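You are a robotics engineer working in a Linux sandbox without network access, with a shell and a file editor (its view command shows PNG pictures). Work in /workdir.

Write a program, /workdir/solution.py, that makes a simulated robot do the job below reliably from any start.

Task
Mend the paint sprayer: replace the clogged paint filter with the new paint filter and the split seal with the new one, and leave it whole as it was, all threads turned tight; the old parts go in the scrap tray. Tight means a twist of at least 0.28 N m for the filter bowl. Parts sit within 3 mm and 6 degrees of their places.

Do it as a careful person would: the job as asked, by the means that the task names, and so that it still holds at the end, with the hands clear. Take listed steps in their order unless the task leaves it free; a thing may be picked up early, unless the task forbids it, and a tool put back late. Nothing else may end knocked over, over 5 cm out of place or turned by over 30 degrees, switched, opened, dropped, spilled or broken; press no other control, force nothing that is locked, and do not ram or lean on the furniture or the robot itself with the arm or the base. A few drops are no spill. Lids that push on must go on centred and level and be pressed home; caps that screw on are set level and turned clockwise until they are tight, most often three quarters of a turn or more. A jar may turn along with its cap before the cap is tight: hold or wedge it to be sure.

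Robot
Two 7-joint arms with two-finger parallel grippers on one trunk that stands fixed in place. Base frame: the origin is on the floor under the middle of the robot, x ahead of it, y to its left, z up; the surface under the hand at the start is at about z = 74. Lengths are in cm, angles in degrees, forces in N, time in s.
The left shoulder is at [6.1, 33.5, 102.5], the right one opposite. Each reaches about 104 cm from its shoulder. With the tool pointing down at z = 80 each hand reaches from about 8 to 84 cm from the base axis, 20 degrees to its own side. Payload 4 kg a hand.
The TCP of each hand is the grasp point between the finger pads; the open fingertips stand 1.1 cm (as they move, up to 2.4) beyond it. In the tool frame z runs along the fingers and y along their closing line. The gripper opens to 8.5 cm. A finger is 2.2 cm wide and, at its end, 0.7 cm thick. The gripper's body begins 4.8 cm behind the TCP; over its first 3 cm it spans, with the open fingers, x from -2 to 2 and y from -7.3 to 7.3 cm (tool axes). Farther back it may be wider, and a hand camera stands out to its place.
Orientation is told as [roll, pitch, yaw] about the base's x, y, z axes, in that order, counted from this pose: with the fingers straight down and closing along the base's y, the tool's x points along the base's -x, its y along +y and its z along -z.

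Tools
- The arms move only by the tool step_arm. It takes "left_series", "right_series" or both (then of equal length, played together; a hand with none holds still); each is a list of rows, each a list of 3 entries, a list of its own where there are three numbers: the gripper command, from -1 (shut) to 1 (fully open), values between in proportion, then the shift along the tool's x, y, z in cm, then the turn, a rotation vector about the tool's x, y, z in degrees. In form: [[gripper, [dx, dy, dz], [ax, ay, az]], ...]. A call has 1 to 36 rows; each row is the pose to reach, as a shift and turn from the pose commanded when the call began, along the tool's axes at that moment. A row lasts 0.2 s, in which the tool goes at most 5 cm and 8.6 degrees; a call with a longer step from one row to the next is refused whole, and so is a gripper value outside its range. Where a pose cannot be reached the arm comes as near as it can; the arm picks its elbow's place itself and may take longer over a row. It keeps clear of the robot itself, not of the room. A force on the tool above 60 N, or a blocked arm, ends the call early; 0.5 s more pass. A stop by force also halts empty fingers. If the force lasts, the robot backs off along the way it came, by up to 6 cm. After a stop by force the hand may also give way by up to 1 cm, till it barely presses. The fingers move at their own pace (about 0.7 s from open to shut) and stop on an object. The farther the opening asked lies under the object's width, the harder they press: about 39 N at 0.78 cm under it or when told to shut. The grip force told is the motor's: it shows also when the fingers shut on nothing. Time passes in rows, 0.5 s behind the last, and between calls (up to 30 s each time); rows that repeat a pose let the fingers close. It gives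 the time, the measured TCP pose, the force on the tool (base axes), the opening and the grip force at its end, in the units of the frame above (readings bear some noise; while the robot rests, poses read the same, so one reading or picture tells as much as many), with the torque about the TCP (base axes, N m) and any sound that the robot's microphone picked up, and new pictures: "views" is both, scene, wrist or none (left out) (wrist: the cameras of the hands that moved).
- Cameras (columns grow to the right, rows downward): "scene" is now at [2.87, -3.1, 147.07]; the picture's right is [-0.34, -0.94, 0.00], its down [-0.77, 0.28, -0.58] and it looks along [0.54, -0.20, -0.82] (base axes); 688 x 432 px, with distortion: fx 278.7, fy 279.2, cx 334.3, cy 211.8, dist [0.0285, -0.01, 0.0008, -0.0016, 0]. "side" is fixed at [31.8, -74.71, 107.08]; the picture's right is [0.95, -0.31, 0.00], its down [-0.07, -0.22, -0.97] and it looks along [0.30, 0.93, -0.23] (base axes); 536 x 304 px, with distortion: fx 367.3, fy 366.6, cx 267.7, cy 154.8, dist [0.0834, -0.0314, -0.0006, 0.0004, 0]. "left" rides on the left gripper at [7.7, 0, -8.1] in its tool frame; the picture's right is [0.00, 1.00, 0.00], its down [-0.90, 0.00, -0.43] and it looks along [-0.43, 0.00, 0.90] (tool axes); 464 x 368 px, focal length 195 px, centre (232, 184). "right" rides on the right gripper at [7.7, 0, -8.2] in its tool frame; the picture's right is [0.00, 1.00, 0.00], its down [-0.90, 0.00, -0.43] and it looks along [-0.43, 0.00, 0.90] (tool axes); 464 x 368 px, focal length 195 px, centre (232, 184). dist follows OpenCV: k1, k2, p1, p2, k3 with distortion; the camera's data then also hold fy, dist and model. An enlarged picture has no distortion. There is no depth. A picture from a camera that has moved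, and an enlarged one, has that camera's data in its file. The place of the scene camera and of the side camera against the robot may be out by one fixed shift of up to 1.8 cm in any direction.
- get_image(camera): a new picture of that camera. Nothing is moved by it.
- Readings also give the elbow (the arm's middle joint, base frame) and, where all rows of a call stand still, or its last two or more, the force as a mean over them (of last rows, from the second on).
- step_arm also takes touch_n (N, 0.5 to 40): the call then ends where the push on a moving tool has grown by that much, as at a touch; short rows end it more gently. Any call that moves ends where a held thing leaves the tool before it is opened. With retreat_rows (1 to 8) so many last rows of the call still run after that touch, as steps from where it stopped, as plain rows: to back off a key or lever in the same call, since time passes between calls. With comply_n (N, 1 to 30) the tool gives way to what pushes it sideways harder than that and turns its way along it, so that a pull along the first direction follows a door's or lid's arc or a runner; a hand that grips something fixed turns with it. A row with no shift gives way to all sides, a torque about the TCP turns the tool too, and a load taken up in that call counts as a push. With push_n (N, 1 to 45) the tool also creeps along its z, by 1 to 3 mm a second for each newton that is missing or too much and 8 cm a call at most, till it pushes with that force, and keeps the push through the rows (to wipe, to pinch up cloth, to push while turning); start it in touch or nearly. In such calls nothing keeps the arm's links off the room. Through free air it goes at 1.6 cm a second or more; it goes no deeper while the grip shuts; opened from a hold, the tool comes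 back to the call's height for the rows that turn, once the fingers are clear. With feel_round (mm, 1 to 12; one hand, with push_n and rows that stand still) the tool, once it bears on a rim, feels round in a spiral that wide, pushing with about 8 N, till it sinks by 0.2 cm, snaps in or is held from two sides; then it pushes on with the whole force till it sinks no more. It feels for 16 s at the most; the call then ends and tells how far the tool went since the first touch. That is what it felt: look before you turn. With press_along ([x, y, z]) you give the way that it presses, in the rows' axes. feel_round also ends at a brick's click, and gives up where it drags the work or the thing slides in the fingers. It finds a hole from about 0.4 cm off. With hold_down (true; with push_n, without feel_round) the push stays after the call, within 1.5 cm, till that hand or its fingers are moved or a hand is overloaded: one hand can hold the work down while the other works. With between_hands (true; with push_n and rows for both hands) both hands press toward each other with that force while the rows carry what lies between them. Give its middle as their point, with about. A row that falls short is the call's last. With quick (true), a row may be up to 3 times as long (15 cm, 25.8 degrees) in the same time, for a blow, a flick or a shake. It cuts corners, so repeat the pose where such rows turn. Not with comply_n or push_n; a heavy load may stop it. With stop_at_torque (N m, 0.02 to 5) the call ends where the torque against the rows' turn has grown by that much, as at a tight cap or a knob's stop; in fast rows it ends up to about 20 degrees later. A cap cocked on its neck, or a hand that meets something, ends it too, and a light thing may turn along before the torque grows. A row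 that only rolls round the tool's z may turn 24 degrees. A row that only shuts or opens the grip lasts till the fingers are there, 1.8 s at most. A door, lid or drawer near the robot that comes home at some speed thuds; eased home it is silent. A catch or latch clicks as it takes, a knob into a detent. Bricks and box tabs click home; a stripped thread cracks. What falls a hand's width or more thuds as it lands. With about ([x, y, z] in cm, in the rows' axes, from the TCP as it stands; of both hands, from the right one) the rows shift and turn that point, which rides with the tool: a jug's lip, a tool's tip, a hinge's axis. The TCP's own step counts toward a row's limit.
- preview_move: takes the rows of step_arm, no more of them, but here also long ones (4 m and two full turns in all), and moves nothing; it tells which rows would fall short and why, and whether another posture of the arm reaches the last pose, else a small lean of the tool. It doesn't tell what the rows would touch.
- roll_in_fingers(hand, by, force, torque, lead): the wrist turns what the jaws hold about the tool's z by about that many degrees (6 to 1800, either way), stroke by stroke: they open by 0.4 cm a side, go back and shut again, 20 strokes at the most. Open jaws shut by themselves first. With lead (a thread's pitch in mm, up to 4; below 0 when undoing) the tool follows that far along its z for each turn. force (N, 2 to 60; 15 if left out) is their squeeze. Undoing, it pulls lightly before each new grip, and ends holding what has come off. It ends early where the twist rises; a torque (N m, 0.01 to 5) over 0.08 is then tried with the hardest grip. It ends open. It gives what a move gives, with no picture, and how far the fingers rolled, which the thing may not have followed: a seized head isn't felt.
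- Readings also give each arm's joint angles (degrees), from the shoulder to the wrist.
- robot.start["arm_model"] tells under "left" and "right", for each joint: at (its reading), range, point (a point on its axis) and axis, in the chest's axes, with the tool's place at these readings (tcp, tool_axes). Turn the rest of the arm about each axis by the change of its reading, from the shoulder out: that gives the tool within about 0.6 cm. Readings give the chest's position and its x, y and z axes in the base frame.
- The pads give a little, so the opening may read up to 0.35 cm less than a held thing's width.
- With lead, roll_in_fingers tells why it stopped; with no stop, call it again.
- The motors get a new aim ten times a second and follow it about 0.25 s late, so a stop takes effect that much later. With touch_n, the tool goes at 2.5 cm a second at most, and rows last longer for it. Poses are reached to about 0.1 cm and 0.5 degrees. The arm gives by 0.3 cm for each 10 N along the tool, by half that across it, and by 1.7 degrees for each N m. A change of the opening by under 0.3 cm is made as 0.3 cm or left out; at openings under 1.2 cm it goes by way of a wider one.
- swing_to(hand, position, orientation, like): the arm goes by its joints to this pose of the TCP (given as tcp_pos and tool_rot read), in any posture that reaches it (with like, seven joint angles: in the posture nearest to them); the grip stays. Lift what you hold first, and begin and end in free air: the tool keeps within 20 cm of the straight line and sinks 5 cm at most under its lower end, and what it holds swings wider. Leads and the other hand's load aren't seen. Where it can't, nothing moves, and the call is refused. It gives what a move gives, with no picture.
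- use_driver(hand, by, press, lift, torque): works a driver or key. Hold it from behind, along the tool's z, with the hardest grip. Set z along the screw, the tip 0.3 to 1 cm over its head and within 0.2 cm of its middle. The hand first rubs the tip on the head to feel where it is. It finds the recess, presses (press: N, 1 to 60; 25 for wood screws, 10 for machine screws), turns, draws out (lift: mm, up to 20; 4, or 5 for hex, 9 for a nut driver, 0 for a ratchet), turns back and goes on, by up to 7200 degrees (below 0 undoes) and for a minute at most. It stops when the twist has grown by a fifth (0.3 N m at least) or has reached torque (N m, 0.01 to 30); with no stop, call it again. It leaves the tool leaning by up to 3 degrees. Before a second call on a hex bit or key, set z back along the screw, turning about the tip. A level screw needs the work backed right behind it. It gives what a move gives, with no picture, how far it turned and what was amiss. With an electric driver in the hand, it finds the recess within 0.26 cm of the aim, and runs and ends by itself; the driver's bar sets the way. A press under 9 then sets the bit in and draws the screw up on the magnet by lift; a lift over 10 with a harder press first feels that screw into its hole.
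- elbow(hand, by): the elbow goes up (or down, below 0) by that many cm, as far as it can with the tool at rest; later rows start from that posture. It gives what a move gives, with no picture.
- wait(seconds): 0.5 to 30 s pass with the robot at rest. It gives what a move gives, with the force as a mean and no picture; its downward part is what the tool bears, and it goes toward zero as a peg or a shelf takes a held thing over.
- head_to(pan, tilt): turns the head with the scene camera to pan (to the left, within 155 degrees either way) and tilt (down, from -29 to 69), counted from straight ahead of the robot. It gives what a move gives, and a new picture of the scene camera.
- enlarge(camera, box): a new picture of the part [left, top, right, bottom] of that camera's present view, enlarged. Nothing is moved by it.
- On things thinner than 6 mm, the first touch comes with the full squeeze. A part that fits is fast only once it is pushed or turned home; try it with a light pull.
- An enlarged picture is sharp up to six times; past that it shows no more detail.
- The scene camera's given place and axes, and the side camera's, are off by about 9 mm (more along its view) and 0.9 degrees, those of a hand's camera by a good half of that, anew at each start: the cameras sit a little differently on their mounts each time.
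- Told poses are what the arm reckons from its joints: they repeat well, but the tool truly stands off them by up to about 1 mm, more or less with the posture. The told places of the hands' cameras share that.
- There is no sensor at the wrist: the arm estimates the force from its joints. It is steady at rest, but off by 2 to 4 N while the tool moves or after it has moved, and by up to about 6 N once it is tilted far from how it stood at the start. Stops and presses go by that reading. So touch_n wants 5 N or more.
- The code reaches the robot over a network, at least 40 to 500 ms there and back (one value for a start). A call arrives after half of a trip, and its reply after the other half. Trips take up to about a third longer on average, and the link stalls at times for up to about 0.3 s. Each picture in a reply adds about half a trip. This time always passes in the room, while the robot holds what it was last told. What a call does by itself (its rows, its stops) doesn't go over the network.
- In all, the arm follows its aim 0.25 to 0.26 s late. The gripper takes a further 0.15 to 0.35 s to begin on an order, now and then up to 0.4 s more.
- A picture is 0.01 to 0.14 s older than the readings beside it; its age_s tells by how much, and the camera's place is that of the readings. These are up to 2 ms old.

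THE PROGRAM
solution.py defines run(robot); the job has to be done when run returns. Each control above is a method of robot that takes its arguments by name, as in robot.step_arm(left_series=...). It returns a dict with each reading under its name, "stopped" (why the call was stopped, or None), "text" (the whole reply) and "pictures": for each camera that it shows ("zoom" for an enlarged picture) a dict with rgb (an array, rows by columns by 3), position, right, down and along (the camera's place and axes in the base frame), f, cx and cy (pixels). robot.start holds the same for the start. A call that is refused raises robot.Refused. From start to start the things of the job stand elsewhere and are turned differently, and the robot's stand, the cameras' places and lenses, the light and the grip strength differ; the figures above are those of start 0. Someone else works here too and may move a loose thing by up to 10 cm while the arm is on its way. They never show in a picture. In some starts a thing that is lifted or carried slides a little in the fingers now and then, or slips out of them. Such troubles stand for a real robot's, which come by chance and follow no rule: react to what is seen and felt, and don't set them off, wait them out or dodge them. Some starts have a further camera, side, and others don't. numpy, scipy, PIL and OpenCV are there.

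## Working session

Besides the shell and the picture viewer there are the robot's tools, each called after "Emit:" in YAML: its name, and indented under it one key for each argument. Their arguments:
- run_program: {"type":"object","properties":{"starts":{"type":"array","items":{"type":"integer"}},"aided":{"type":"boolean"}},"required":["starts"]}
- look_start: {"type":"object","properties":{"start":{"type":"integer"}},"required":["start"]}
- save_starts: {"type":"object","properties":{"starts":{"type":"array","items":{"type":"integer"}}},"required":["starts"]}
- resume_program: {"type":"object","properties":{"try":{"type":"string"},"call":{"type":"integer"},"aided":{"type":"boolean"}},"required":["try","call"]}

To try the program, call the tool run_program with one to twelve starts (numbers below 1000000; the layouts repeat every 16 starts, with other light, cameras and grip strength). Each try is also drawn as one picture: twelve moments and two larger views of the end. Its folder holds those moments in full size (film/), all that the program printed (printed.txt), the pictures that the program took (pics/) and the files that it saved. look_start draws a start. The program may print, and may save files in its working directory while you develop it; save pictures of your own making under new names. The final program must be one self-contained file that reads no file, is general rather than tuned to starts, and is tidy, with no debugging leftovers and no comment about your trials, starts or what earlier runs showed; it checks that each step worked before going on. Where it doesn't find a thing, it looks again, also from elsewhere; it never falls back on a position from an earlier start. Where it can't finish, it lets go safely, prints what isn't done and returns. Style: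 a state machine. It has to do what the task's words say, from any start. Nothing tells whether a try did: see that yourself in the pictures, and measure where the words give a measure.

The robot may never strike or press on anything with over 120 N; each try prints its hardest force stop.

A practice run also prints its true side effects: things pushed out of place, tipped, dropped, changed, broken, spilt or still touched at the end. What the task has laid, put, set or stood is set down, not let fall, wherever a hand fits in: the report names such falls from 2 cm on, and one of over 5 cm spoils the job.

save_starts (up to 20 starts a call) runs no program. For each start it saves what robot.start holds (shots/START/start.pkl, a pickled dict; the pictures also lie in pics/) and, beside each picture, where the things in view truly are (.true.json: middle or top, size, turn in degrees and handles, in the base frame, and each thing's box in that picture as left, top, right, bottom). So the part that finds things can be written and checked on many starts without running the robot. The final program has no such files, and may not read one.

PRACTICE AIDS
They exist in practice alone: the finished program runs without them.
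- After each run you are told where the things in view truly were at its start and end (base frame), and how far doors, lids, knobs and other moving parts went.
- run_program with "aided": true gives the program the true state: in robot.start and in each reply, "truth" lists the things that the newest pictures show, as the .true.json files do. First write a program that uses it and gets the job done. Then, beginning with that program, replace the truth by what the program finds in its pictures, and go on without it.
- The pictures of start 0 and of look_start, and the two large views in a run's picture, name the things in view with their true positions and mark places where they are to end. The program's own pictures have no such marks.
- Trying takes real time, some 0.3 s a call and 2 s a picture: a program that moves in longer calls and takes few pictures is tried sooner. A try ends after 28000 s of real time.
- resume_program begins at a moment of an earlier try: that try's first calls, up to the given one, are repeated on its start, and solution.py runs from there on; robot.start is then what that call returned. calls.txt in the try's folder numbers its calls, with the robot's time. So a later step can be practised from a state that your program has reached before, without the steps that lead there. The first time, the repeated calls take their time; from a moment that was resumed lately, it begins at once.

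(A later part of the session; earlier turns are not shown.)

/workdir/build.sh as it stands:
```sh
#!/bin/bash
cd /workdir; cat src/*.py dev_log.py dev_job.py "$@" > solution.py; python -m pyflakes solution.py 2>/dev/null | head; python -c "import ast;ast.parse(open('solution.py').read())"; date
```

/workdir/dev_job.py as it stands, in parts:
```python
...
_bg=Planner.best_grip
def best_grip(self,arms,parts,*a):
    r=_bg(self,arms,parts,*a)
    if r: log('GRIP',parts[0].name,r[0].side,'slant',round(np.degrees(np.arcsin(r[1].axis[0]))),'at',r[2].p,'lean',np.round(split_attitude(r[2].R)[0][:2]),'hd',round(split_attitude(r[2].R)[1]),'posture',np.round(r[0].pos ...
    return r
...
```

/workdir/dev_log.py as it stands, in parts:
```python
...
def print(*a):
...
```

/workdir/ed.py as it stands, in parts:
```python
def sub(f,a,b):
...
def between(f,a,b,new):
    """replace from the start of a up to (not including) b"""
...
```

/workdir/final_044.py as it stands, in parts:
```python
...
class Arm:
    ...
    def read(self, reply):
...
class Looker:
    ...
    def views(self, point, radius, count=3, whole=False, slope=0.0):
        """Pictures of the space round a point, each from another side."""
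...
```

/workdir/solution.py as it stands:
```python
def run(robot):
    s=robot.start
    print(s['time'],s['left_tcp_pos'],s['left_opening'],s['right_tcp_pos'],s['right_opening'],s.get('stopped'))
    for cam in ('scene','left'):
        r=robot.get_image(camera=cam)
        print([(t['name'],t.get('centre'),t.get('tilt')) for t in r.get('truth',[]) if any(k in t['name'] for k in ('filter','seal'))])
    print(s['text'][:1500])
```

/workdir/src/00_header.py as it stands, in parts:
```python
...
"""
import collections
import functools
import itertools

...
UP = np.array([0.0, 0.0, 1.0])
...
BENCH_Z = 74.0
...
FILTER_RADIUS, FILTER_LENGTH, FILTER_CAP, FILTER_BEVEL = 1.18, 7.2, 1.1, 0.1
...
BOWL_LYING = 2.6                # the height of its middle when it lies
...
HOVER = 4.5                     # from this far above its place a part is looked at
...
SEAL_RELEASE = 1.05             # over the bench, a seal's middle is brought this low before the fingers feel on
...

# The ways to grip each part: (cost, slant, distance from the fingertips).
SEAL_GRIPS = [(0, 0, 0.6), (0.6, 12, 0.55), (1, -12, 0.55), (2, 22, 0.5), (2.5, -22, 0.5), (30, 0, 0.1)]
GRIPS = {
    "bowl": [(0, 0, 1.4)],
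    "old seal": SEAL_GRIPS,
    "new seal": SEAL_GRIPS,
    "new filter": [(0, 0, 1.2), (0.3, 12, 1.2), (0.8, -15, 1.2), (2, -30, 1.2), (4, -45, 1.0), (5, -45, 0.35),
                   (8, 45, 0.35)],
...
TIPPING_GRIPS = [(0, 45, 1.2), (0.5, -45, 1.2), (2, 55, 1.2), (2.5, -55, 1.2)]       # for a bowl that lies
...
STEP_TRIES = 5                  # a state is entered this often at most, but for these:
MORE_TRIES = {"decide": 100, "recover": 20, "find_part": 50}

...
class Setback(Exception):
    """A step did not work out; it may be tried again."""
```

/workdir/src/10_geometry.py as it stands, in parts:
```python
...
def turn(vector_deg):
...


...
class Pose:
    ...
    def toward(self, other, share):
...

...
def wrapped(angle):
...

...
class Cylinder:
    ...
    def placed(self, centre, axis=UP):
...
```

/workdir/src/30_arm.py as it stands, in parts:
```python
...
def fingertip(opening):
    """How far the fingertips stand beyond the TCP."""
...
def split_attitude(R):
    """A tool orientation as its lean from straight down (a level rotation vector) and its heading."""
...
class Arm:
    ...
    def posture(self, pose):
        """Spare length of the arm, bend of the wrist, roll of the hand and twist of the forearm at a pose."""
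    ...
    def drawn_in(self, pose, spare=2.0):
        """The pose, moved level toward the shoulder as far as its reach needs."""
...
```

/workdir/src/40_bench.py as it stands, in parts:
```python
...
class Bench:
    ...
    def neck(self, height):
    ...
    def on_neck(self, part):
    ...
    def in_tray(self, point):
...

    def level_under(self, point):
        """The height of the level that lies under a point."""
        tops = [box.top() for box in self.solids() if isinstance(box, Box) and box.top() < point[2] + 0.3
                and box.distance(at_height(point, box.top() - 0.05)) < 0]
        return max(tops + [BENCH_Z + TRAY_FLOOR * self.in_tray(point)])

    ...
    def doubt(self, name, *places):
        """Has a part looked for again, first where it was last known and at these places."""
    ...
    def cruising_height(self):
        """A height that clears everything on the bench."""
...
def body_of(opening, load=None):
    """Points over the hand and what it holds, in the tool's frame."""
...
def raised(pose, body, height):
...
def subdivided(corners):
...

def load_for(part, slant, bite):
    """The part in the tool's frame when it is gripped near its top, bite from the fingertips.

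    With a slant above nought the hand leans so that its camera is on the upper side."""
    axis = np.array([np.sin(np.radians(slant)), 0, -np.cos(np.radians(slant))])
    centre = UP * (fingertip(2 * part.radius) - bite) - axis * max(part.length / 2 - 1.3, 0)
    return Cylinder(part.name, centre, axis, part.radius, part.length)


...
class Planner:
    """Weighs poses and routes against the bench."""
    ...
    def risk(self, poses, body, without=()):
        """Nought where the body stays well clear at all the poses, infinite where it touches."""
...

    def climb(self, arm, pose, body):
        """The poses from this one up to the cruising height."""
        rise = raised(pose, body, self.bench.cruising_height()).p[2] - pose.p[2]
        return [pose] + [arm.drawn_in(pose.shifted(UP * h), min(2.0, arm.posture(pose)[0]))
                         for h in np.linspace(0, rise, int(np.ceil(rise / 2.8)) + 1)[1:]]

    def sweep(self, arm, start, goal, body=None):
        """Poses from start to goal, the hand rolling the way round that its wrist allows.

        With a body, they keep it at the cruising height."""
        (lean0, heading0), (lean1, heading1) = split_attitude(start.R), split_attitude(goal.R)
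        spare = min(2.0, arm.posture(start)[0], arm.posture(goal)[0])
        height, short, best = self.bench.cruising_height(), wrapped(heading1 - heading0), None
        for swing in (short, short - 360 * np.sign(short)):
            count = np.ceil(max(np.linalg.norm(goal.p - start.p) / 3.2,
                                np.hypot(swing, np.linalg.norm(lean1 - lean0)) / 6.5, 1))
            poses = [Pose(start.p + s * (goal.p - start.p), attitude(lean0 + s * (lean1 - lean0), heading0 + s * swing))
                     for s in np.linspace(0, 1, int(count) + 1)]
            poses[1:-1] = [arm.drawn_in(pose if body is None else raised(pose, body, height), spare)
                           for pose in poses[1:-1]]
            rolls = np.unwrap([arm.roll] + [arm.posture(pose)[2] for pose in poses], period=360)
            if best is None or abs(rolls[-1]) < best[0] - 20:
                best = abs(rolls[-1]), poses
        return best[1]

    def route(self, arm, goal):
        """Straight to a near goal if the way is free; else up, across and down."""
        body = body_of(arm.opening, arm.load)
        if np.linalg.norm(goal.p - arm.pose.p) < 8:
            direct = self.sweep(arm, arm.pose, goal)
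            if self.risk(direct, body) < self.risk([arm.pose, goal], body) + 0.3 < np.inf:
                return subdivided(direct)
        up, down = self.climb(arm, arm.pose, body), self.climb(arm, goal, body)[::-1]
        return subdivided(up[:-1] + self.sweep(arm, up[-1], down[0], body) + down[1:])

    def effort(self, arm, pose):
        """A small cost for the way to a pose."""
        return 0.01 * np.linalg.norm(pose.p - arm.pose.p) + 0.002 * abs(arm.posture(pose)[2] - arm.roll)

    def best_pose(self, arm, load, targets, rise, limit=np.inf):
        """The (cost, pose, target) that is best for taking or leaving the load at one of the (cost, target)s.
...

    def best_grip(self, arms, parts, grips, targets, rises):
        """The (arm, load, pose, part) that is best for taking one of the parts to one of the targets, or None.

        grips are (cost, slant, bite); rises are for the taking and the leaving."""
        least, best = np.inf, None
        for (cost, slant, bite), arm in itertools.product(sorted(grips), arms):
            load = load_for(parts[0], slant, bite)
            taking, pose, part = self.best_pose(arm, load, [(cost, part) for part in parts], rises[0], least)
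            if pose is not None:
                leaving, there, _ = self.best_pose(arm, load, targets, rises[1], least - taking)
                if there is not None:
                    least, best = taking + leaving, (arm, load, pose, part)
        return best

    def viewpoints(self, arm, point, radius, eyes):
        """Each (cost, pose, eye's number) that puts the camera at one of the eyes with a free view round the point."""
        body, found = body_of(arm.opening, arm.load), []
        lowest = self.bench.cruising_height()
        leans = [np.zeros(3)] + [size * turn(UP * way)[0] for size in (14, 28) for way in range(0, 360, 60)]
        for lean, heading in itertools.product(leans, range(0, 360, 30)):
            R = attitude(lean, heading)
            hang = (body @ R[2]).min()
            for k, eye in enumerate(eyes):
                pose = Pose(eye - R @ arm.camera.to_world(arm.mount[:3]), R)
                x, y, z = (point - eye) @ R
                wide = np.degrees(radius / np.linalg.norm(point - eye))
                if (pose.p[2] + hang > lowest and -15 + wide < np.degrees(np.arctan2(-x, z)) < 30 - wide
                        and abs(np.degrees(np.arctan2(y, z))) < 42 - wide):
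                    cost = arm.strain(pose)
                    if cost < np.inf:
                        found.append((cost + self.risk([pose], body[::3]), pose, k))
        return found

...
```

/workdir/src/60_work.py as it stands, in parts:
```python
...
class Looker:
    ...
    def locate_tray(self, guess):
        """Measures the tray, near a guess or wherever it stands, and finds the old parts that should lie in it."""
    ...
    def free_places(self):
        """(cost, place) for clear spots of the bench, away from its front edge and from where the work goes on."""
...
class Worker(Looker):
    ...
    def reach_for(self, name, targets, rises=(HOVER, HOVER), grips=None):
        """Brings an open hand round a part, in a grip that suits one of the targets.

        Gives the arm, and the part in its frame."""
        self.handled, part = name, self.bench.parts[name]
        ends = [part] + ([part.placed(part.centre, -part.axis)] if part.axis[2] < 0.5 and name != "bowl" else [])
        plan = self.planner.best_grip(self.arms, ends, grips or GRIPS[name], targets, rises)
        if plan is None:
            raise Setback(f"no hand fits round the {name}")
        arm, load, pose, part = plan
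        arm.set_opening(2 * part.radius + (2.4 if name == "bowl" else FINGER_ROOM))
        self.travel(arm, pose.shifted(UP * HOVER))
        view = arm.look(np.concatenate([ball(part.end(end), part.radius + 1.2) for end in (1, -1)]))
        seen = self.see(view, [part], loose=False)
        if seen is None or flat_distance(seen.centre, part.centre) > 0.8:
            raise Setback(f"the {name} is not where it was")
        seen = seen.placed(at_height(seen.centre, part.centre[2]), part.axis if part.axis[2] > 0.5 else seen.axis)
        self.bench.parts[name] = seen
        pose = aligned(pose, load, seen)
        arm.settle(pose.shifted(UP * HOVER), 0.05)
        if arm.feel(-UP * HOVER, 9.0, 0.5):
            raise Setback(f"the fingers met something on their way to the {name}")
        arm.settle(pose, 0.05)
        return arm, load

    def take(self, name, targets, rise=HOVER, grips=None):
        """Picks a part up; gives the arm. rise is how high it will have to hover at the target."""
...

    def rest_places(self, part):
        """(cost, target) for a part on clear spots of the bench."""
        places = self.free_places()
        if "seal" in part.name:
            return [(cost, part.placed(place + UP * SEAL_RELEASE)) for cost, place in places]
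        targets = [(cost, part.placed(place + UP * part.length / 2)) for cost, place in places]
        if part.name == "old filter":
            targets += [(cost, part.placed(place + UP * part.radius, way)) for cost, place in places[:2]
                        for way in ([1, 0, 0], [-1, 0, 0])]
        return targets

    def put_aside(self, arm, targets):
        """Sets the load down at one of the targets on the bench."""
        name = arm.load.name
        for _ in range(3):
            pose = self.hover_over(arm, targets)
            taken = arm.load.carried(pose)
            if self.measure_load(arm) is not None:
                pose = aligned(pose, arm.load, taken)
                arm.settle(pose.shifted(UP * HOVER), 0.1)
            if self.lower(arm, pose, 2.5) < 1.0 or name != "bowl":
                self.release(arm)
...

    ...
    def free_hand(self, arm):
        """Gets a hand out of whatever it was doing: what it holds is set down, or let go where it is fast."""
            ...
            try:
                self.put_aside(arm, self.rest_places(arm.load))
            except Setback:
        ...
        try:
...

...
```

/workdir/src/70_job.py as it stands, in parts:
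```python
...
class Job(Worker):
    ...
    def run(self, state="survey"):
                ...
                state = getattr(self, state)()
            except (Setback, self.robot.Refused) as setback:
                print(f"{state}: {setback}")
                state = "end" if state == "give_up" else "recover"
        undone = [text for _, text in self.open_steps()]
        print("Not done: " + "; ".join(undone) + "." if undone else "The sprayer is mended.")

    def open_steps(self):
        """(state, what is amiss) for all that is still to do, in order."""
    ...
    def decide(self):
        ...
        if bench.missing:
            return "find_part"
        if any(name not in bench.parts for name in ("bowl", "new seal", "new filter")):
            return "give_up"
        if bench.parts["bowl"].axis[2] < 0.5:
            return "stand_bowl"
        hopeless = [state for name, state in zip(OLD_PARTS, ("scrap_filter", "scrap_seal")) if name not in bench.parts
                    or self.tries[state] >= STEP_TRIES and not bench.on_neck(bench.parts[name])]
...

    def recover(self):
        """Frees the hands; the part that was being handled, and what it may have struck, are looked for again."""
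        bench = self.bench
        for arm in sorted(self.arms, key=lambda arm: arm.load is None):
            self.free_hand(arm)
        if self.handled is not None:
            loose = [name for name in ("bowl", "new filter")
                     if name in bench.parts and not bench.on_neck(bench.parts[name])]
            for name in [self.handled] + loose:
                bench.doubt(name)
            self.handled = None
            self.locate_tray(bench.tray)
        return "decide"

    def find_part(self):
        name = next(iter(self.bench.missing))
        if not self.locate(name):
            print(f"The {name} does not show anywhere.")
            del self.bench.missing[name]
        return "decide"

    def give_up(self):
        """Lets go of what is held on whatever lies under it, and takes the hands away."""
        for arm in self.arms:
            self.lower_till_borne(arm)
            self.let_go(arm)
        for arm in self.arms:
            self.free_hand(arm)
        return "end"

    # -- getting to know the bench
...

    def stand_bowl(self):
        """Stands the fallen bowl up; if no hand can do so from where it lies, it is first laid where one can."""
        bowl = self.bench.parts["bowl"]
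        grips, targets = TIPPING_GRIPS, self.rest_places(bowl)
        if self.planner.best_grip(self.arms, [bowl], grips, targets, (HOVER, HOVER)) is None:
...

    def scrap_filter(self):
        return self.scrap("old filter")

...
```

Emit:
resume_program:
  try: "044_start215"
  call: 93
  aided: true

```text
start 215: the program ran to its end; ended at 314 s after 2 calls; force stops 0; side effects: sprayer bowl is still touched; picture: runs/046_start215/film.png
truly, at the start (base frame, cm): new seal middle [66.5, 12.5, 76.6], turned 180.0 degrees; new paint filter middle [56.6, 32.3, 78.4], turned -32.0 degrees; filter bowl middle [59.0, 25.0, 84.6], turned -90.0 degrees; scrap tray top [53.7, 9.0, 74.4], turned -122.0 degrees; tub of joint compound middle [52.0, -37.0, 93.5], turned -76.0 degrees; scrap tray middle [53.7, 9.0, 75.5], turned -122.0 degrees
truly, at the end (base frame, cm): new seal middle [66.5, 12.5, 76.6], turned 180.0 degrees; new paint filter middle [56.6, 32.3, 78.4], turned -32.0 degrees; filter bowl middle [59.1, 24.9, 95.1], turned -54.0 degrees; clogged paint filter middle [59.0, 25.0, 84.4], turned -90.0 degrees; split seal middle [59.1, 24.9, 81.0], turned -88.0 degrees; scrap tray top [53.7, 9.0, 74.4], turned -122.0 degrees; tub of joint compound middle [52.0, -37.0, 93.5], turned -76.0 degrees; cup of water middle [51.0, -57.0, 93.5], turned -86.0 degrees; scrap tray middle [53.7, 9.0, 75.5], turned -122.0 degrees; compound mixer paddle middle [75.7, -42.0, 126.9], turned to -0.0 degrees (shut 0.0, open 360.0); countertop sample middle [55.0, 59.5, 74.9], turned 3.0 degrees; leaflet middle [99.4, 19.3, 87.3], turned -84.0 degrees; door sample middle [70.0, 59.5, 74.9], turned -4.0 degrees
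truly, parts that move: compound mixer paddle turns from 0 (shut) to 360 (open) degrees: -0 at the start, -0 to -0 on the way, -0 at the end
313.8 [59.09, 24.92, 99.93] 4.87 [42.86, -45.88, 111.12] 8.5 None
[('new seal', [66.5, 12.5, 76.6], 0), ('new paint filter', [56.6, 32.3, 78.4], 0), ('filter bowl', [59.1, 24.9, 95.1], 0), ('clogged paint filter', [59.0, 25.0, 84.4], 0), ('split seal', [59.1, 24.9, 81.0], 0)]
[('new seal', [66.5, 12.5, 76.6], 0), ('new paint filter', [56.6, 32.3, 78.4], 0), ('filter bowl', [59.1, 24.9, 95.1], 0), ('clogged paint filter', [59.0, 25.0, 84.4], 0), ('split seal', [59.1, 24.9, 81.0], 0)]
time: 313.8
left_tcp_pos: [59.09, 24.92, 99.93]
left_tool_rot: [0.3, -0.1, 47.5]
left_contact_force: [-1.3, -1.2, -2.2]
left_wrist_torque: [0.23, -0.17, 0.13]
left_opening: 4.87
left_grasp_force: 27.9
left_joint angles: [5.8, 33.5, -5.1, 69.0, 3.1, 77.8, 121.7]
left_elbow: [29.11, 31.2, 137.59]
right_tcp_pos: [42.86, -45.88, 111.12]
right_tool_rot: [0.1, 0.0, -85.1]
right_contact_force: [1.2, 0.8, -0.7]
right_wrist_torque: [-0.11, -0.04, 0.02]
right_opening: 8.5
right_grasp_force: 0.0
right_joint angles: [-1.9, 10.4, 22.0, 83.5, -4.0, 86.8, 118.7]
right_elbow: [13.81, -33.81, 143.8]
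left joints allow a turn about the tool's z of: [80.0, -340.0]
chest position: [0.0, -0.01, 102.49]
chest axes: [[1.0, 0.0, 0.0], [0.0, 1.0, 0.0], [0.0, 0.0, 1.0]]
head pan, tilt: [25.0, 54.8]
```

Emit:
resume_program:
  try: "044_start215"
  call: 94
  aided: true

```text
start 215: the program ran to its end; ended at 317 s after 2 calls; force stops 0; side effects: sprayer bowl is still touched; picture: runs/047_start215/film.png
truly, at the start (base frame, cm): new seal middle [66.5, 12.5, 76.6], turned 180.0 degrees; new paint filter middle [56.6, 32.3, 78.4], turned -32.0 degrees; filter bowl middle [59.0, 25.0, 84.6], turned -90.0 degrees; scrap tray top [53.7, 9.0, 74.4], turned -122.0 degrees; tub of joint compound middle [52.0, -37.0, 93.5], turned -76.0 degrees; scrap tray middle [53.7, 9.0, 75.5], turned -122.0 degrees
truly, at the end (base frame, cm): new seal middle [66.5, 12.5, 76.6], turned 180.0 degrees; new paint filter middle [56.6, 32.3, 78.4], turned -32.0 degrees; filter bowl middle [69.4, 22.5, 83.9], turned -57.0 degrees; clogged paint filter middle [59.0, 25.0, 84.4], turned -90.0 degrees; split seal middle [59.1, 24.9, 81.0], turned -88.0 degrees; scrap tray top [53.7, 9.0, 74.4], turned -122.0 degrees; tub of joint compound middle [52.0, -37.0, 93.5], turned -76.0 degrees; cup of water middle [51.0, -57.0, 93.5], turned -86.0 degrees; scrap tray middle [53.7, 9.0, 75.5], turned -122.0 degrees; leaflet middle [99.4, 19.3, 87.3], turned -84.0 degrees; compound mixer paddle middle [75.7, -42.0, 126.9], turned to -0.0 degrees (shut 0.0, open 360.0); door sample middle [70.0, 59.5, 74.9], turned -4.0 degrees; countertop sample middle [55.0, 59.5, 74.9], turned 3.0 degrees
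truly, parts that move: compound mixer paddle turns from 0 (shut) to 360 (open) degrees: -0 at the start, -0 to -0 on the way, -0 at the end
316.9 [69.39, 22.5, 88.74] 4.87 [42.87, -45.87, 111.11] 8.5 None
[('new seal', [66.5, 12.5, 76.6], 0), ('new paint filter', [56.6, 32.3, 78.4], 0), ('filter bowl', [69.4, 22.5, 83.9], 0), ('clogged paint filter', [59.0, 25.0, 84.4], 0), ('split seal', [59.1, 24.9, 81.0], 0)]
[('new seal', [66.5, 12.5, 76.6], 0), ('new paint filter', [56.6, 32.3, 78.4], 0), ('filter bowl', [69.4, 22.5, 83.9], 0), ('clogged paint filter', [59.0, 25.0, 84.4], 0), ('split seal', [59.1, 24.9, 81.0], 0)]
time: 316.9
left_tcp_pos: [69.39, 22.5, 88.74]
left_tool_rot: [-0.1, 0.0, 44.9]
left_contact_force: [0.0, -0.1, -1.9]
left_wrist_torque: [-0.07, -0.03, 0.04]
left_opening: 4.87
left_grasp_force: 27.9
left_joint angles: [7.7, 53.6, -4.0, 50.9, 3.3, 75.5, 124.2]
left_elbow: [39.61, 29.0, 127.49]
right_tcp_pos: [42.87, -45.87, 111.11]
right_tool_rot: [0.1, 0.0, -85.1]
right_contact_force: [1.8, -0.5, -0.7]
right_wrist_torque: [0.19, 0.19, -0.11]
right_opening: 8.5
right_grasp_force: 0.0
right_joint angles: [-1.9, 10.4, 22.0, 83.5, -4.0, 86.8, 118.7]
right_elbow: [13.81, -33.81, 143.8]
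left joints allow a turn about the tool's z of: [60.0, -320.0]
chest position: [0.01, -0.01, 102.49]
chest axes: [[1.0, 0.0, -0.0001], [0.0, 1.0, 0.0], [0.0001, 0.0, 1.0]]
head pan, tilt: [25.0, 54.8]
```

```bash
cd /workdir && cp final_044.py solution.py; python - <<'E'
import glob,re,json
for d in sorted(glob.glob('runs/03[2-9]_start*'),key=lambda d:(d[5:8],int(d.split('start')[1]))):
    try: L=open(d+'/log.txt').read().split('\n')
    except: continue
    V=[json.loads(x) for x in open(d+'/views.jsonl')]
    for l in L:
        if 'DROPPED bowl' in l:
            n=int(l[1:4]); 
            nxt=[int(x[1:4]) for x in L if ('GRIP' in x) and int(x[1:4])>n]; m=nxt[0] if nxt else 9999
            t=[v for v in V if n<v['n']<=m]
            if t:
                t=t[-1]['truth']; g=lambda k:(t[k]['centre'],t[k]['tilt']) if k in t else None
                print(d[5:],l[l.index('bowl')+5:],'->',g('filter bowl'),'| old',g('clogged paint filter'),'new',g('new paint filter'))
E
```

```text
035_start0 0.7 [68.5   5.43 92.22] -> ([67.5, -0.5, 76.6], 91) | old ([59.0, 5.0, 84.4], 0) new ([52.2, -7.4, 75.2], 90)
035_start1 0.16 [57.87  8.08 96.94] -> ([49.5, 12.1, 76.6], 91) | old ([59.0, 5.0, 84.4], 0) new ([65.7, 1.5, 77.6], 0)
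035_start2 0.93 [70.35 34.97 87.35] -> ([62.3, 33.9, 76.6], 91) | old ([59.0, 10.0, 84.4], 0) new ([75.7, -11.0, 77.6], 0)
035_start3 0.62 [69.4  25.22 93.45] -> ([64.9, 28.9, 76.6], 91) | old ([59.0, 0.0, 84.4], 0) new ([75.6, -0.6, 77.6], 0)
035_start4 0.51 [52.29 26.21 95.92] -> ([-25.4, 24.5, 2.6], 91) | old ([59.0, 5.0, 84.4], 0) new ([72.0, 1.2, 75.2], 90)
035_start5 0.26 [57.7   6.37 97.03] -> ([49.7, -7.8, 78.4], 75) | old ([55.1, -26.9, 75.2], 90) new ([51.5, 1.6, 77.6], 0)
035_start7 0.21 [55.67 35.75 95.93] -> ([79.9, 16.6, 76.6], 91) | old ([46.3, 17.4, 75.2], 90) new ([56.6, 32.3, 78.4], 0)
035_start8 0.72 [68.37 30.25 91.08] -> ([70.2, 33.4, 77.6], 79) | old ([59.0, 5.0, 84.4], 0) new ([75.9, -10.2, 78.8], 0)
035_start10 0.63 [51.53 29.   93.5 ] -> ([13.2, 57.2, 2.6], 91) | old ([59.0, 5.0, 84.4], 0) new ([75.4, 2.0, 77.6], 0)
035_start11 0.94 [51.22 32.83 87.4 ] -> ([51.3, 31.9, 79.4], 0) | old ([59.0, 10.0, 84.4], 0) new ([70.9, 2.5, 77.6], 0)
035_start12 0.81 [52.22 21.31 96.97] -> ([18.8, 26.8, 2.6], 91) | old ([59.0, 0.0, 84.4], 0) new ([66.0, 4.1, 77.6], 0)
035_start13 0.44 [57.46 31.04 95.9 ] -> ([-26.7, 71.1, 2.6], 91) | old ([64.0, 10.0, 84.4], 0) new ([71.7, -11.1, 77.6], 0)
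036_start0 0.7 [68.84  5.23 86.38] -> ([67.6, 0.1, 76.6], 91) | old None new ([83.7, -65.2, 28.9], 90)
036_start1 0.16 [61.1   5.94 95.93] -> ([59.7, 3.6, 85.3], 17) | old None new ([65.7, 1.5, 77.6], 0)
036_start2 0.93 [69.32 35.17 83.93] -> ([62.5, 34.9, 76.6], 91) | old ([59.0, 10.0, 84.4], 0) new ([75.7, -11.0, 77.6], 0)
036_start3 0.62 [66.3   2.06 91.12] -> ([76.6, -6.5, 78.0], 109) | old ([59.0, 0.0, 84.4], 0) new ([76.2, -8.3, 75.2], 90)
036_start4 0.51 [52.56 15.21 95.87] -> ([21.2, 27.4, 2.6], 91) | old ([59.0, 5.0, 84.4], 0) new ([72.0, 1.2, 75.2], 90)
036_start5 0.26 [62.3  -2.38 95.93] -> ([53.5, -21.0, 2.6], 91) | old None new ([51.5, 1.6, 77.6], 0)
036_start7 0.21 [62.38 25.82 95.89] -> ([72.4, 25.4, 79.4], 180) | old ([10.2, 0.9, 15.2], 90) new ([56.6, 32.3, 78.4], 0)
036_start8 0.72 [69.45  7.52 86.29] -> ([63.6, 7.4, 80.0], 35) | old None new ([75.9, -10.2, 78.8], 0)
036_start10 0.63 [67.47  6.5  91.06] -> ([74.9, 2.9, 76.6], 91) | old ([59.0, 5.0, 84.4], 0) new ([80.7, -0.1, 75.2], 90)
036_start11 0.94 [68.33 12.29 83.89] -> ([67.7, 11.7, 79.4], 0) | old None new ([70.9, 2.5, 77.6], 0)
036_start12 0.81 [69.49 25.05 86.25] -> ([61.0, 28.0, 76.6], 91) | old ([59.0, 0.0, 84.4], 0) new ([66.0, 4.1, 77.6], 0)Traceback (most recent call last):
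  File "<stdin>", line 9, in <module>
ValueError: invalid literal for int() with base 10: '   '
```

```bash
cd /workdir && cp -r src src_bak_044 && python - <<'E'
from ed import *
# ---- low routes
between('src/40_bench.py','    def climb(self, arm, pose, body):','        return [pose] + [arm.drawn_in','''    def climb(self, arm, pose, body, height=None):
        """The poses from this one up till the body is above a height, or else the cruising height."""
        rise = raised(pose, body, height or self.bench.cruising_height()).p[2] - pose.p[2]
''')
between('src/40_bench.py','    def sweep(self, arm, start, goal, body=None):','        for swing in','''    def sweep(self, arm, start, goal, body, height):
        """Poses from start to goal that keep the body above a height; the hand rolls the way that its wrist allows."""
        (lean0, heading0), (lean1, heading1) = split_attitude(start.R), split_attitude(goal.R)
        spare = min(2.0, arm.posture(start)[0], arm.posture(goal)[0])
        short, best = wrapped(heading1 - heading0), None
''')
sub('src/40_bench.py','''            poses[1:-1] = [arm.drawn_in(pose if body is None else raised(pose, body, height), spare)
                           for pose in poses[1:-1]]
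''','''            poses[1:-1] = [arm.drawn_in(raised(pose, body, height), spare) for pose in poses[1:-1]]
''')
between('src/40_bench.py','    def route(self, arm, goal):','    def effort(','''    def route(self, arm, goal):
        """Up, across and down; but straight to a near goal, and low with a load, if the way is free."""
        body, cruising = body_of(arm.opening, arm.load), self.bench.cruising_height()
        heights = [BENCH_Z] if np.linalg.norm(goal.p - arm.pose.p) < 8 else []
        if arm.load is not None:
            heights += list(np.arange(BENCH_Z + HOVER - 0.5, cruising - 1.0, 2.0))
        for height in heights + [cruising]:
            up, down = self.climb(arm, arm.pose, body, height), self.climb(arm, goal, body, height)[::-1]
            across = self.sweep(arm, up[-1], down[0], body, height)
            checked = across + [pose.toward(then, 0.5) for pose, then in zip(across, across[1:])]
            if height == cruising or self.risk(checked, body) < self.risk([up[-1], down[0]], body) + 0.2 < np.inf:
                return subdivided(up[:-1] + across + down[1:])

''')
# ---- grips with a depth
between('src/40_bench.py','def load_for(part, slant, bite):','    return Cylinder(part.name, centre, axis','''def load_for(part, slant, bite, depth=1.3):
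    """The part in the tool's frame when it is gripped at a depth under its top, bite from the fingertips.

    With a slant above nought the hand leans so that its camera is on the upper side."""
    axis = np.array([np.sin(np.radians(slant)), 0, -np.cos(np.radians(slant))])
    centre = UP * (fingertip(2 * part.radius) - bite) - axis * max(part.length / 2 - depth, 0)
''')
between('src/40_bench.py','    def best_grip(self, arms, parts, grips, targets, rises):','    def viewpoints(','''    def best_grip(self, arms, part, grips, targets, rises):
        """The (arm, load, pose, part) that is best for taking the part to one of the targets, or None.

        rises are for the taking and the leaving. A filter that lies may be taken by either end."""
        ends = [part] + ([part.placed(part.centre, -part.axis)] if "filter" in part.name and part.axis[2] < 0.5 else [])
        least, best = np.inf, None
        for (cost, *grip), arm in itertools.product(sorted(grips), arms):
            load = load_for(part, *grip)
            taking, pose, end = self.best_pose(arm, load, [(cost, end) for end in ends], rises[0], least)
            if pose is not None:
                leaving, there, _ = self.best_pose(arm, load, targets, rises[1], least - taking)
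                if there is not None:
                    least, best = taking + leaving, (arm, load, pose, end)
        return best

    def handy(self, arms, targets, grips):
        """The targets from which a hand can take the part up again in one of the grips, with that cost added."""
        rated = []
        for cost, target in targets:
            least = np.inf
            for (extra, *grip), arm in itertools.product(sorted(grips), arms):
                least = self.best_pose(arm, load_for(target, *grip), [(cost + extra, target)], HOVER, least)[0]
            rated += [(least, target)] if least < np.inf else []
        return rated

''')
between('src/00_header.py','# The ways to grip each part','SEAL_GRIPS =','''# The ways to grip each part: (cost, slant, distance from the fingertips, and perhaps depth under its top).
''')
between('src/00_header.py','TIPPING_GRIPS','OLD_PARTS','''TIPPING_GRIPS = [(0, 45, 1.2), (0.5, -45, 1.2)]     # for standing up a bowl that lies
SPARE_GRIPS = {                                     # for bringing a part out of an awkward place
    "bowl": [(extra + (slant < 0) / 2, slant, bite) for extra, bite in ((0, 1.2), (3, 0.5))
             for slant in range(-120, 121, 15)],
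    "filter": [(extra, slant, bite, depth) for extra, bite in ((0, 0.8), (3, 0.25))
               for slant in range(-90, 91, 15) for depth in (1.3, FILTER_LENGTH / 2)],
    "seal": [(abs(slant) / 10, slant, 0.1) for slant in (0, 12, -12)] + SEAL_GRIPS,
}
''')
open('src/00_header.py','a').write('''class Awkward(Setback):
    """No hand can take a part to its goal from where it is."""


''')
between('src/60_work.py','        self.handled, part = name, self.bench.parts[name]\n','        arm, load, pose, part = plan','''        self.handled, bench = name, self.bench
        task = self.arms, bench.parts[name], grips or GRIPS[name], targets, rises
        plan = self.planner.best_grip(*task)
        if plan is None:
            self.handled = next((other for other in bench.loose_parts() if other != name
                                 and Planner(bench.without(other)).best_grip(*task)), name)
            raise Awkward(f"no hand fits round the {name}")
''')
sub('src/60_work.py','''        self.bench.parts[name] = seen
        pose = aligned''','''        bench.parts[name] = seen
        pose = aligned''')
sub('src/40_bench.py','''    def level_under(self, point):''','''    def loose_parts(self):
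        """The names of the tall parts that are off the neck."""
        return [name for name, part in self.parts.items() if "seal" not in name and not self.on_neck(part)]

    def without(self, name):
        """The bench as it would be with a part taken away."""
        bench = copy.copy(self)
        bench.parts = {other: part for other, part in self.parts.items() if other != name}
        return bench

    def level_under(self, point):''')
sub('src/00_header.py','import collections\n','import collections\nimport copy\n')
between('src/60_work.py','    def rest_places(self, part):','    def put_aside(','''    def rest_places(self, part, or_lying=False):
        """(cost, target) for a part on clear spots of the bench, from where it can be taken up again."""
        places = self.free_places()
        height = SEAL_RELEASE if "seal" in part.name else part.length / 2
        standing = [(cost, part.placed(place + UP * height)) for cost, place in places]
        targets = self.planner.handy(self.arms, standing, GRIPS[part.name])
        if or_lying and "seal" not in part.name:
            extra, height, grips = (25, BOWL_LYING, TIPPING_GRIPS) if part.name == "bowl" else (0, part.radius, GRIPS[part.name])
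            lying = [(cost + extra, part.placed(place + UP * height, turn(UP * heading)[:, 0]))
                     for cost, place in places[:5] for heading in range(0, 360, 30)]
            targets += self.planner.handy(self.arms, lying, grips)
        return targets

''')
sub('src/60_work.py','self.put_aside(arm, self.rest_places(arm.load))','self.put_aside(arm, self.rest_places(arm.load, or_lying=True))')
# ---- the states
sub('src/70_job.py','''            except (Setback, self.robot.Refused) as setback:
                print(f"{state}: {setback}")
                state = "end" if state == "give_up" else "recover"
''','''            except (Setback, self.robot.Refused) as setback:
                print(f"{state}: {setback}")
                if isinstance(setback, Awkward) and state != "bring_out":
                    state = "bring_out"
                else:
                    state = "end" if state == "give_up" else "recover"
''')
sub('src/70_job.py','''            return "find_part"
        if any(name''','''            return "find_part"
        if self.handled is not None:
            return "look_over"
        if any(name''')
sub('src/70_job.py','''            return "stand_bowl"
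''','''            self.handled = "bowl"
            return "bring_out"
''')
between('src/70_job.py','    def recover(self):','    def find_part(self):','''    def recover(self):
        """Frees the hands, and has the part that was being handled looked for again."""
        for arm in sorted(self.arms, key=lambda arm: arm.load is None):
            self.free_hand(arm)
        if self.handled is not None:
            self.bench.doubt(self.handled)
        return "decide"

    def look_over(self):
        """After a setback, has what a falling part may have struck looked for again."""
        bench = self.bench
        covered = "bowl" in bench.parts and bench.on_neck(bench.parts["bowl"])
        for name, part in list(bench.parts.items()):
            safe = "seal" in name or bench.in_tray(part.centre) or covered and bench.on_neck(part)
            if name != self.handled and not safe:
                bench.doubt(name)
        self.handled = None
        self.locate_tray(bench.tray)
        return "decide"

    def bring_out(self):
        """Moves a part that has fallen, or is in the way, to a clear spot."""
        part = self.bench.parts[self.handled]
        if self.bench.on_neck(part):
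            raise Setback(f"the {part.name} is on the neck")
        targets = self.rest_places(part, or_lying=True)
        self.put_aside(self.take(part.name, targets, grips=SPARE_GRIPS[part.name.split()[-1]]), targets)
        return "decide"

''')
between('src/70_job.py','    def stand_bowl(self):','    def scrap_filter(self):','')
sub('src/00_header.py','MORE_TRIES = {"decide": 100, "recover": 20, "find_part": 50}','MORE_TRIES = {"decide": 150, "recover": 20, "look_over": 20, "find_part": 70, "bring_out": 12}')
sub('dev_log.py',"def best_grip(self,arms,parts,*a):\n    r=_bg(self,arms,parts,*a)\n","def best_grip(self,arms,part,*a):\n    r=_bg(self,arms,part,*a); parts=[part]\n")
sub('dev_log.py',"'slant',round(np.degrees(np.arcsin(r[1].axis[0])))","'slant',round(np.degrees(np.arctan2(r[1].axis[0],-r[1].axis[2]))),'load',r[1].centre")
E
grep -n "TIPPING\|CROSS\|sweep(" src/*.py; python final.py
```

```text
src/00_header.py:88:TIPPING_GRIPS = [(0, 45, 1.2), (0.5, -45, 1.2)]     # for standing up a bowl that lies
src/40_bench.py:190:    def sweep(self, arm, start, goal, body, height):
src/40_bench.py:214:            across = self.sweep(arm, up[-1], down[0], body, height)
src/60_work.py:253:            extra, height, grips = (25, BOWL_LYING, TIPPING_GRIPS) if part.name == "bowl" else (0, part.radius, GRIPS[part.name])
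long 1721 129 extra, height, grips = (25, BOWL_LYING, TIPPING_GRIPS) if part.name ==
2133 linesTraceback (most recent call last):
  File "<stdin>", line 171, in <module>
  File "/workdir/ed.py", line 2, in sub
    f='/workdir/'+f; s=open(f).read(); assert s.count(a)==1,(f,a[:60],s.count(a)); open(f,'w').write(s.replace(a,b))
                                              ^^^^^^^^^^^^^
AssertionError: ('/workdir/dev_log.py', 'def best_grip(self,arms,parts,*a):\n    r=_bg(self,arms,parts', 0)
```

```bash
cd /workdir && ls && wc -l src/*.py && cat build.sh && cat dev_log.py && cat dev_drop.py
```

```text
base.py
build.sh
collect.py
dev_drop.py
dev_job.py
dev_log.py
dev_util.py
devlib.py
ed.py
exp.py
final.py
final_044.py
meas1.py
meas2.py
meas3.py
meas4.py
meas5.py
meas6.py
mont.py
mres.sh
pics
resume.sh
runs
sheet.py
shots
solution.py
src
src_bak_027
src_bak_035
src_bak_039
src_bak_044
start0
t1.py
t10.py
t11.py
t12.py
t13.py
t14.py
t15.py
t16.py
t17.py
t18.py
t19.py
t2.py
t20.py
t21.py
t22.py
t23.py
t24.py
t25.py
t26.py
t27.py
t28.py
t29.py
t3.py
t4.py
t5.py
t6.py
t7.py
t8.py
t9.py
   117 src/00_header.py
   154 src/10_geometry.py
   254 src/20_vision.py
   228 src/30_arm.py
   318 src/40_bench.py
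   247 src/50_find.py
   151 src/52_find2.py
   371 src/60_work.py
   298 src/70_job.py
  2138 total
#!/bin/bash
cd /workdir; cat src/*.py dev_log.py dev_job.py "$@" > solution.py; python -m pyflakes solution.py 2>/dev/null | head; python -c "import ast;ast.parse(open('solution.py').read())"; date

# ================= dev only
import builtins, json, time as _time, traceback, pickle
_T0=_time.time()
np.set_printoptions(precision=2,suppress=True,linewidth=200)
def log(*a):
    with open('log.txt','a') as f: builtins.print(f'[{DEV.n:3d} {DEV.t:6.1f} {_time.process_time():5.1f}]',*a,file=f)
def print(*a):
    log('PRINT',*a); builtins.print(*a)
class DEV:
    n=0; t=0.0; truth={}; robot=None
class Tap:
    def __init__(s,robot): s._r=robot; s.start=robot.start; s.Refused=robot.Refused; s._truth(robot.start); DEV.robot=s
    def _truth(s,o):
        for x in o.get('truth') or []:
            if 'size' in x and 'centre' in x: DEV.truth[x['name']]=x
    def __getattr__(s,k):
        f=getattr(s._r,k)
        def g(**kw):
            DEV.n+=1
            o=f(**kw); DEV.t=o.get('time',DEV.t); s._truth(o)
            if k in('roll_in_fingers',) or (o.get('stopped') and 'as much as was asked' not in o['stopped']) or 'out of reach' in o['text'] or 'sound' in o['text'] or 'heard' in o['text']:
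                log(k,{a:b for a,b in kw.items() if 'series' not in a},'->',[l for l in o['text'].split('\n') if not l.startswith(('left_','right_','chest','head','time')) and 'joints allow' not in l and 'truth' not in l[:12]][:4])
            return o
        return g
_look=Arm.look
def look(self,points=None,**k):
    v=_look(self,points,**k); v.n=DEV.n
    import sys
    tag='/'.join(sys._getframe(k).f_code.co_name for k in (3,2,1))
    with open('views.jsonl','a') as f: f.write(json.dumps(dict(n=DEV.n,tag=tag,side=self.side,mount=list(self.mount),opening=self.opening,tool=[v.tool.p.tolist(),v.tool.R.tolist()],pos=v.told.p.tolist(),f=v.focal[0],
        load=None if self.load is None else [self.load.name,self.load.centre.tolist(),self.load.axis.tolist()],truth=DEV.truth))+'\n')
    return v
Arm.look=look

# ===== dev: lets go of parts on purpose
DROPS=[]   # (name, nth carry, fraction or None for random, lean)
STOP_AFTER_LOCATE=False
_seen=collections.Counter()
_tv=Looker.travel
def travel(self,arm,goal):
    if arm.load is not None and np.linalg.norm(goal.p-arm.pose.p)>5:
        name=arm.load.name; _seen[name]+=1
        for n,k,frac,lean in DROPS:
            if (n,k)==(name,_seen[name]):
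                rng=np.random.default_rng(int(abs(sum(DEV.robot.start['left_joint angles'])*10))+len(n))
                for other in self.arms:
                    if other is not arm: self.park(other)
                poses=self.planner.route(arm,goal)
                f=rng.uniform(0.15,0.95) if frac is None else frac
                k=max(int(f*len(poses)),1)
                if k>4: arm.go(poses[:k-4]); poses=poses[k-4:]; k=4
                poses=poses[:k+2]
                if lean:
                    arm.go(poses[:k]); w=turn(UP*rng.uniform(0,360))[0]*lean
                    arm.go(straight(arm.pose,Pose(arm.pose.p+UP*1.0,turn(w)@arm.pose.R))); poses=[arm.pose]*3; k=1
                s=arm.pose; wide=(2*arm.load.radius+0.6)/FULL_OPENING*2-1
                rows=[[arm.grip if i<k-2 else wide,s.to_local(p.p).tolist(),turn_of(s.R.T@p.R).tolist()] for i,p in enumerate(poses)]
                arm.read(arm.robot.step_arm(**{arm.side+'_series':rows+rows[-1:]*2},views='none'))
                arm.follow([arm.pose],hold=3)
                log('DROPPED',name,round(f,2),arm.load.carried(arm.pose).centre)
                raise Setback('dev drop')
    _tv(self,arm,goal)
Looker.travel=travel
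_loc=Looker.locate
def locate(self,name):
    r=_loc(self,name); log('LOCATED',name,r,self.bench.parts[name].centre if r else '',self.bench.parts[name].axis if r else '','truth',_tr(name))
    if STOP_AFTER_LOCATE and _seen: raise SystemExit
    return r
Looker.locate=locate
```

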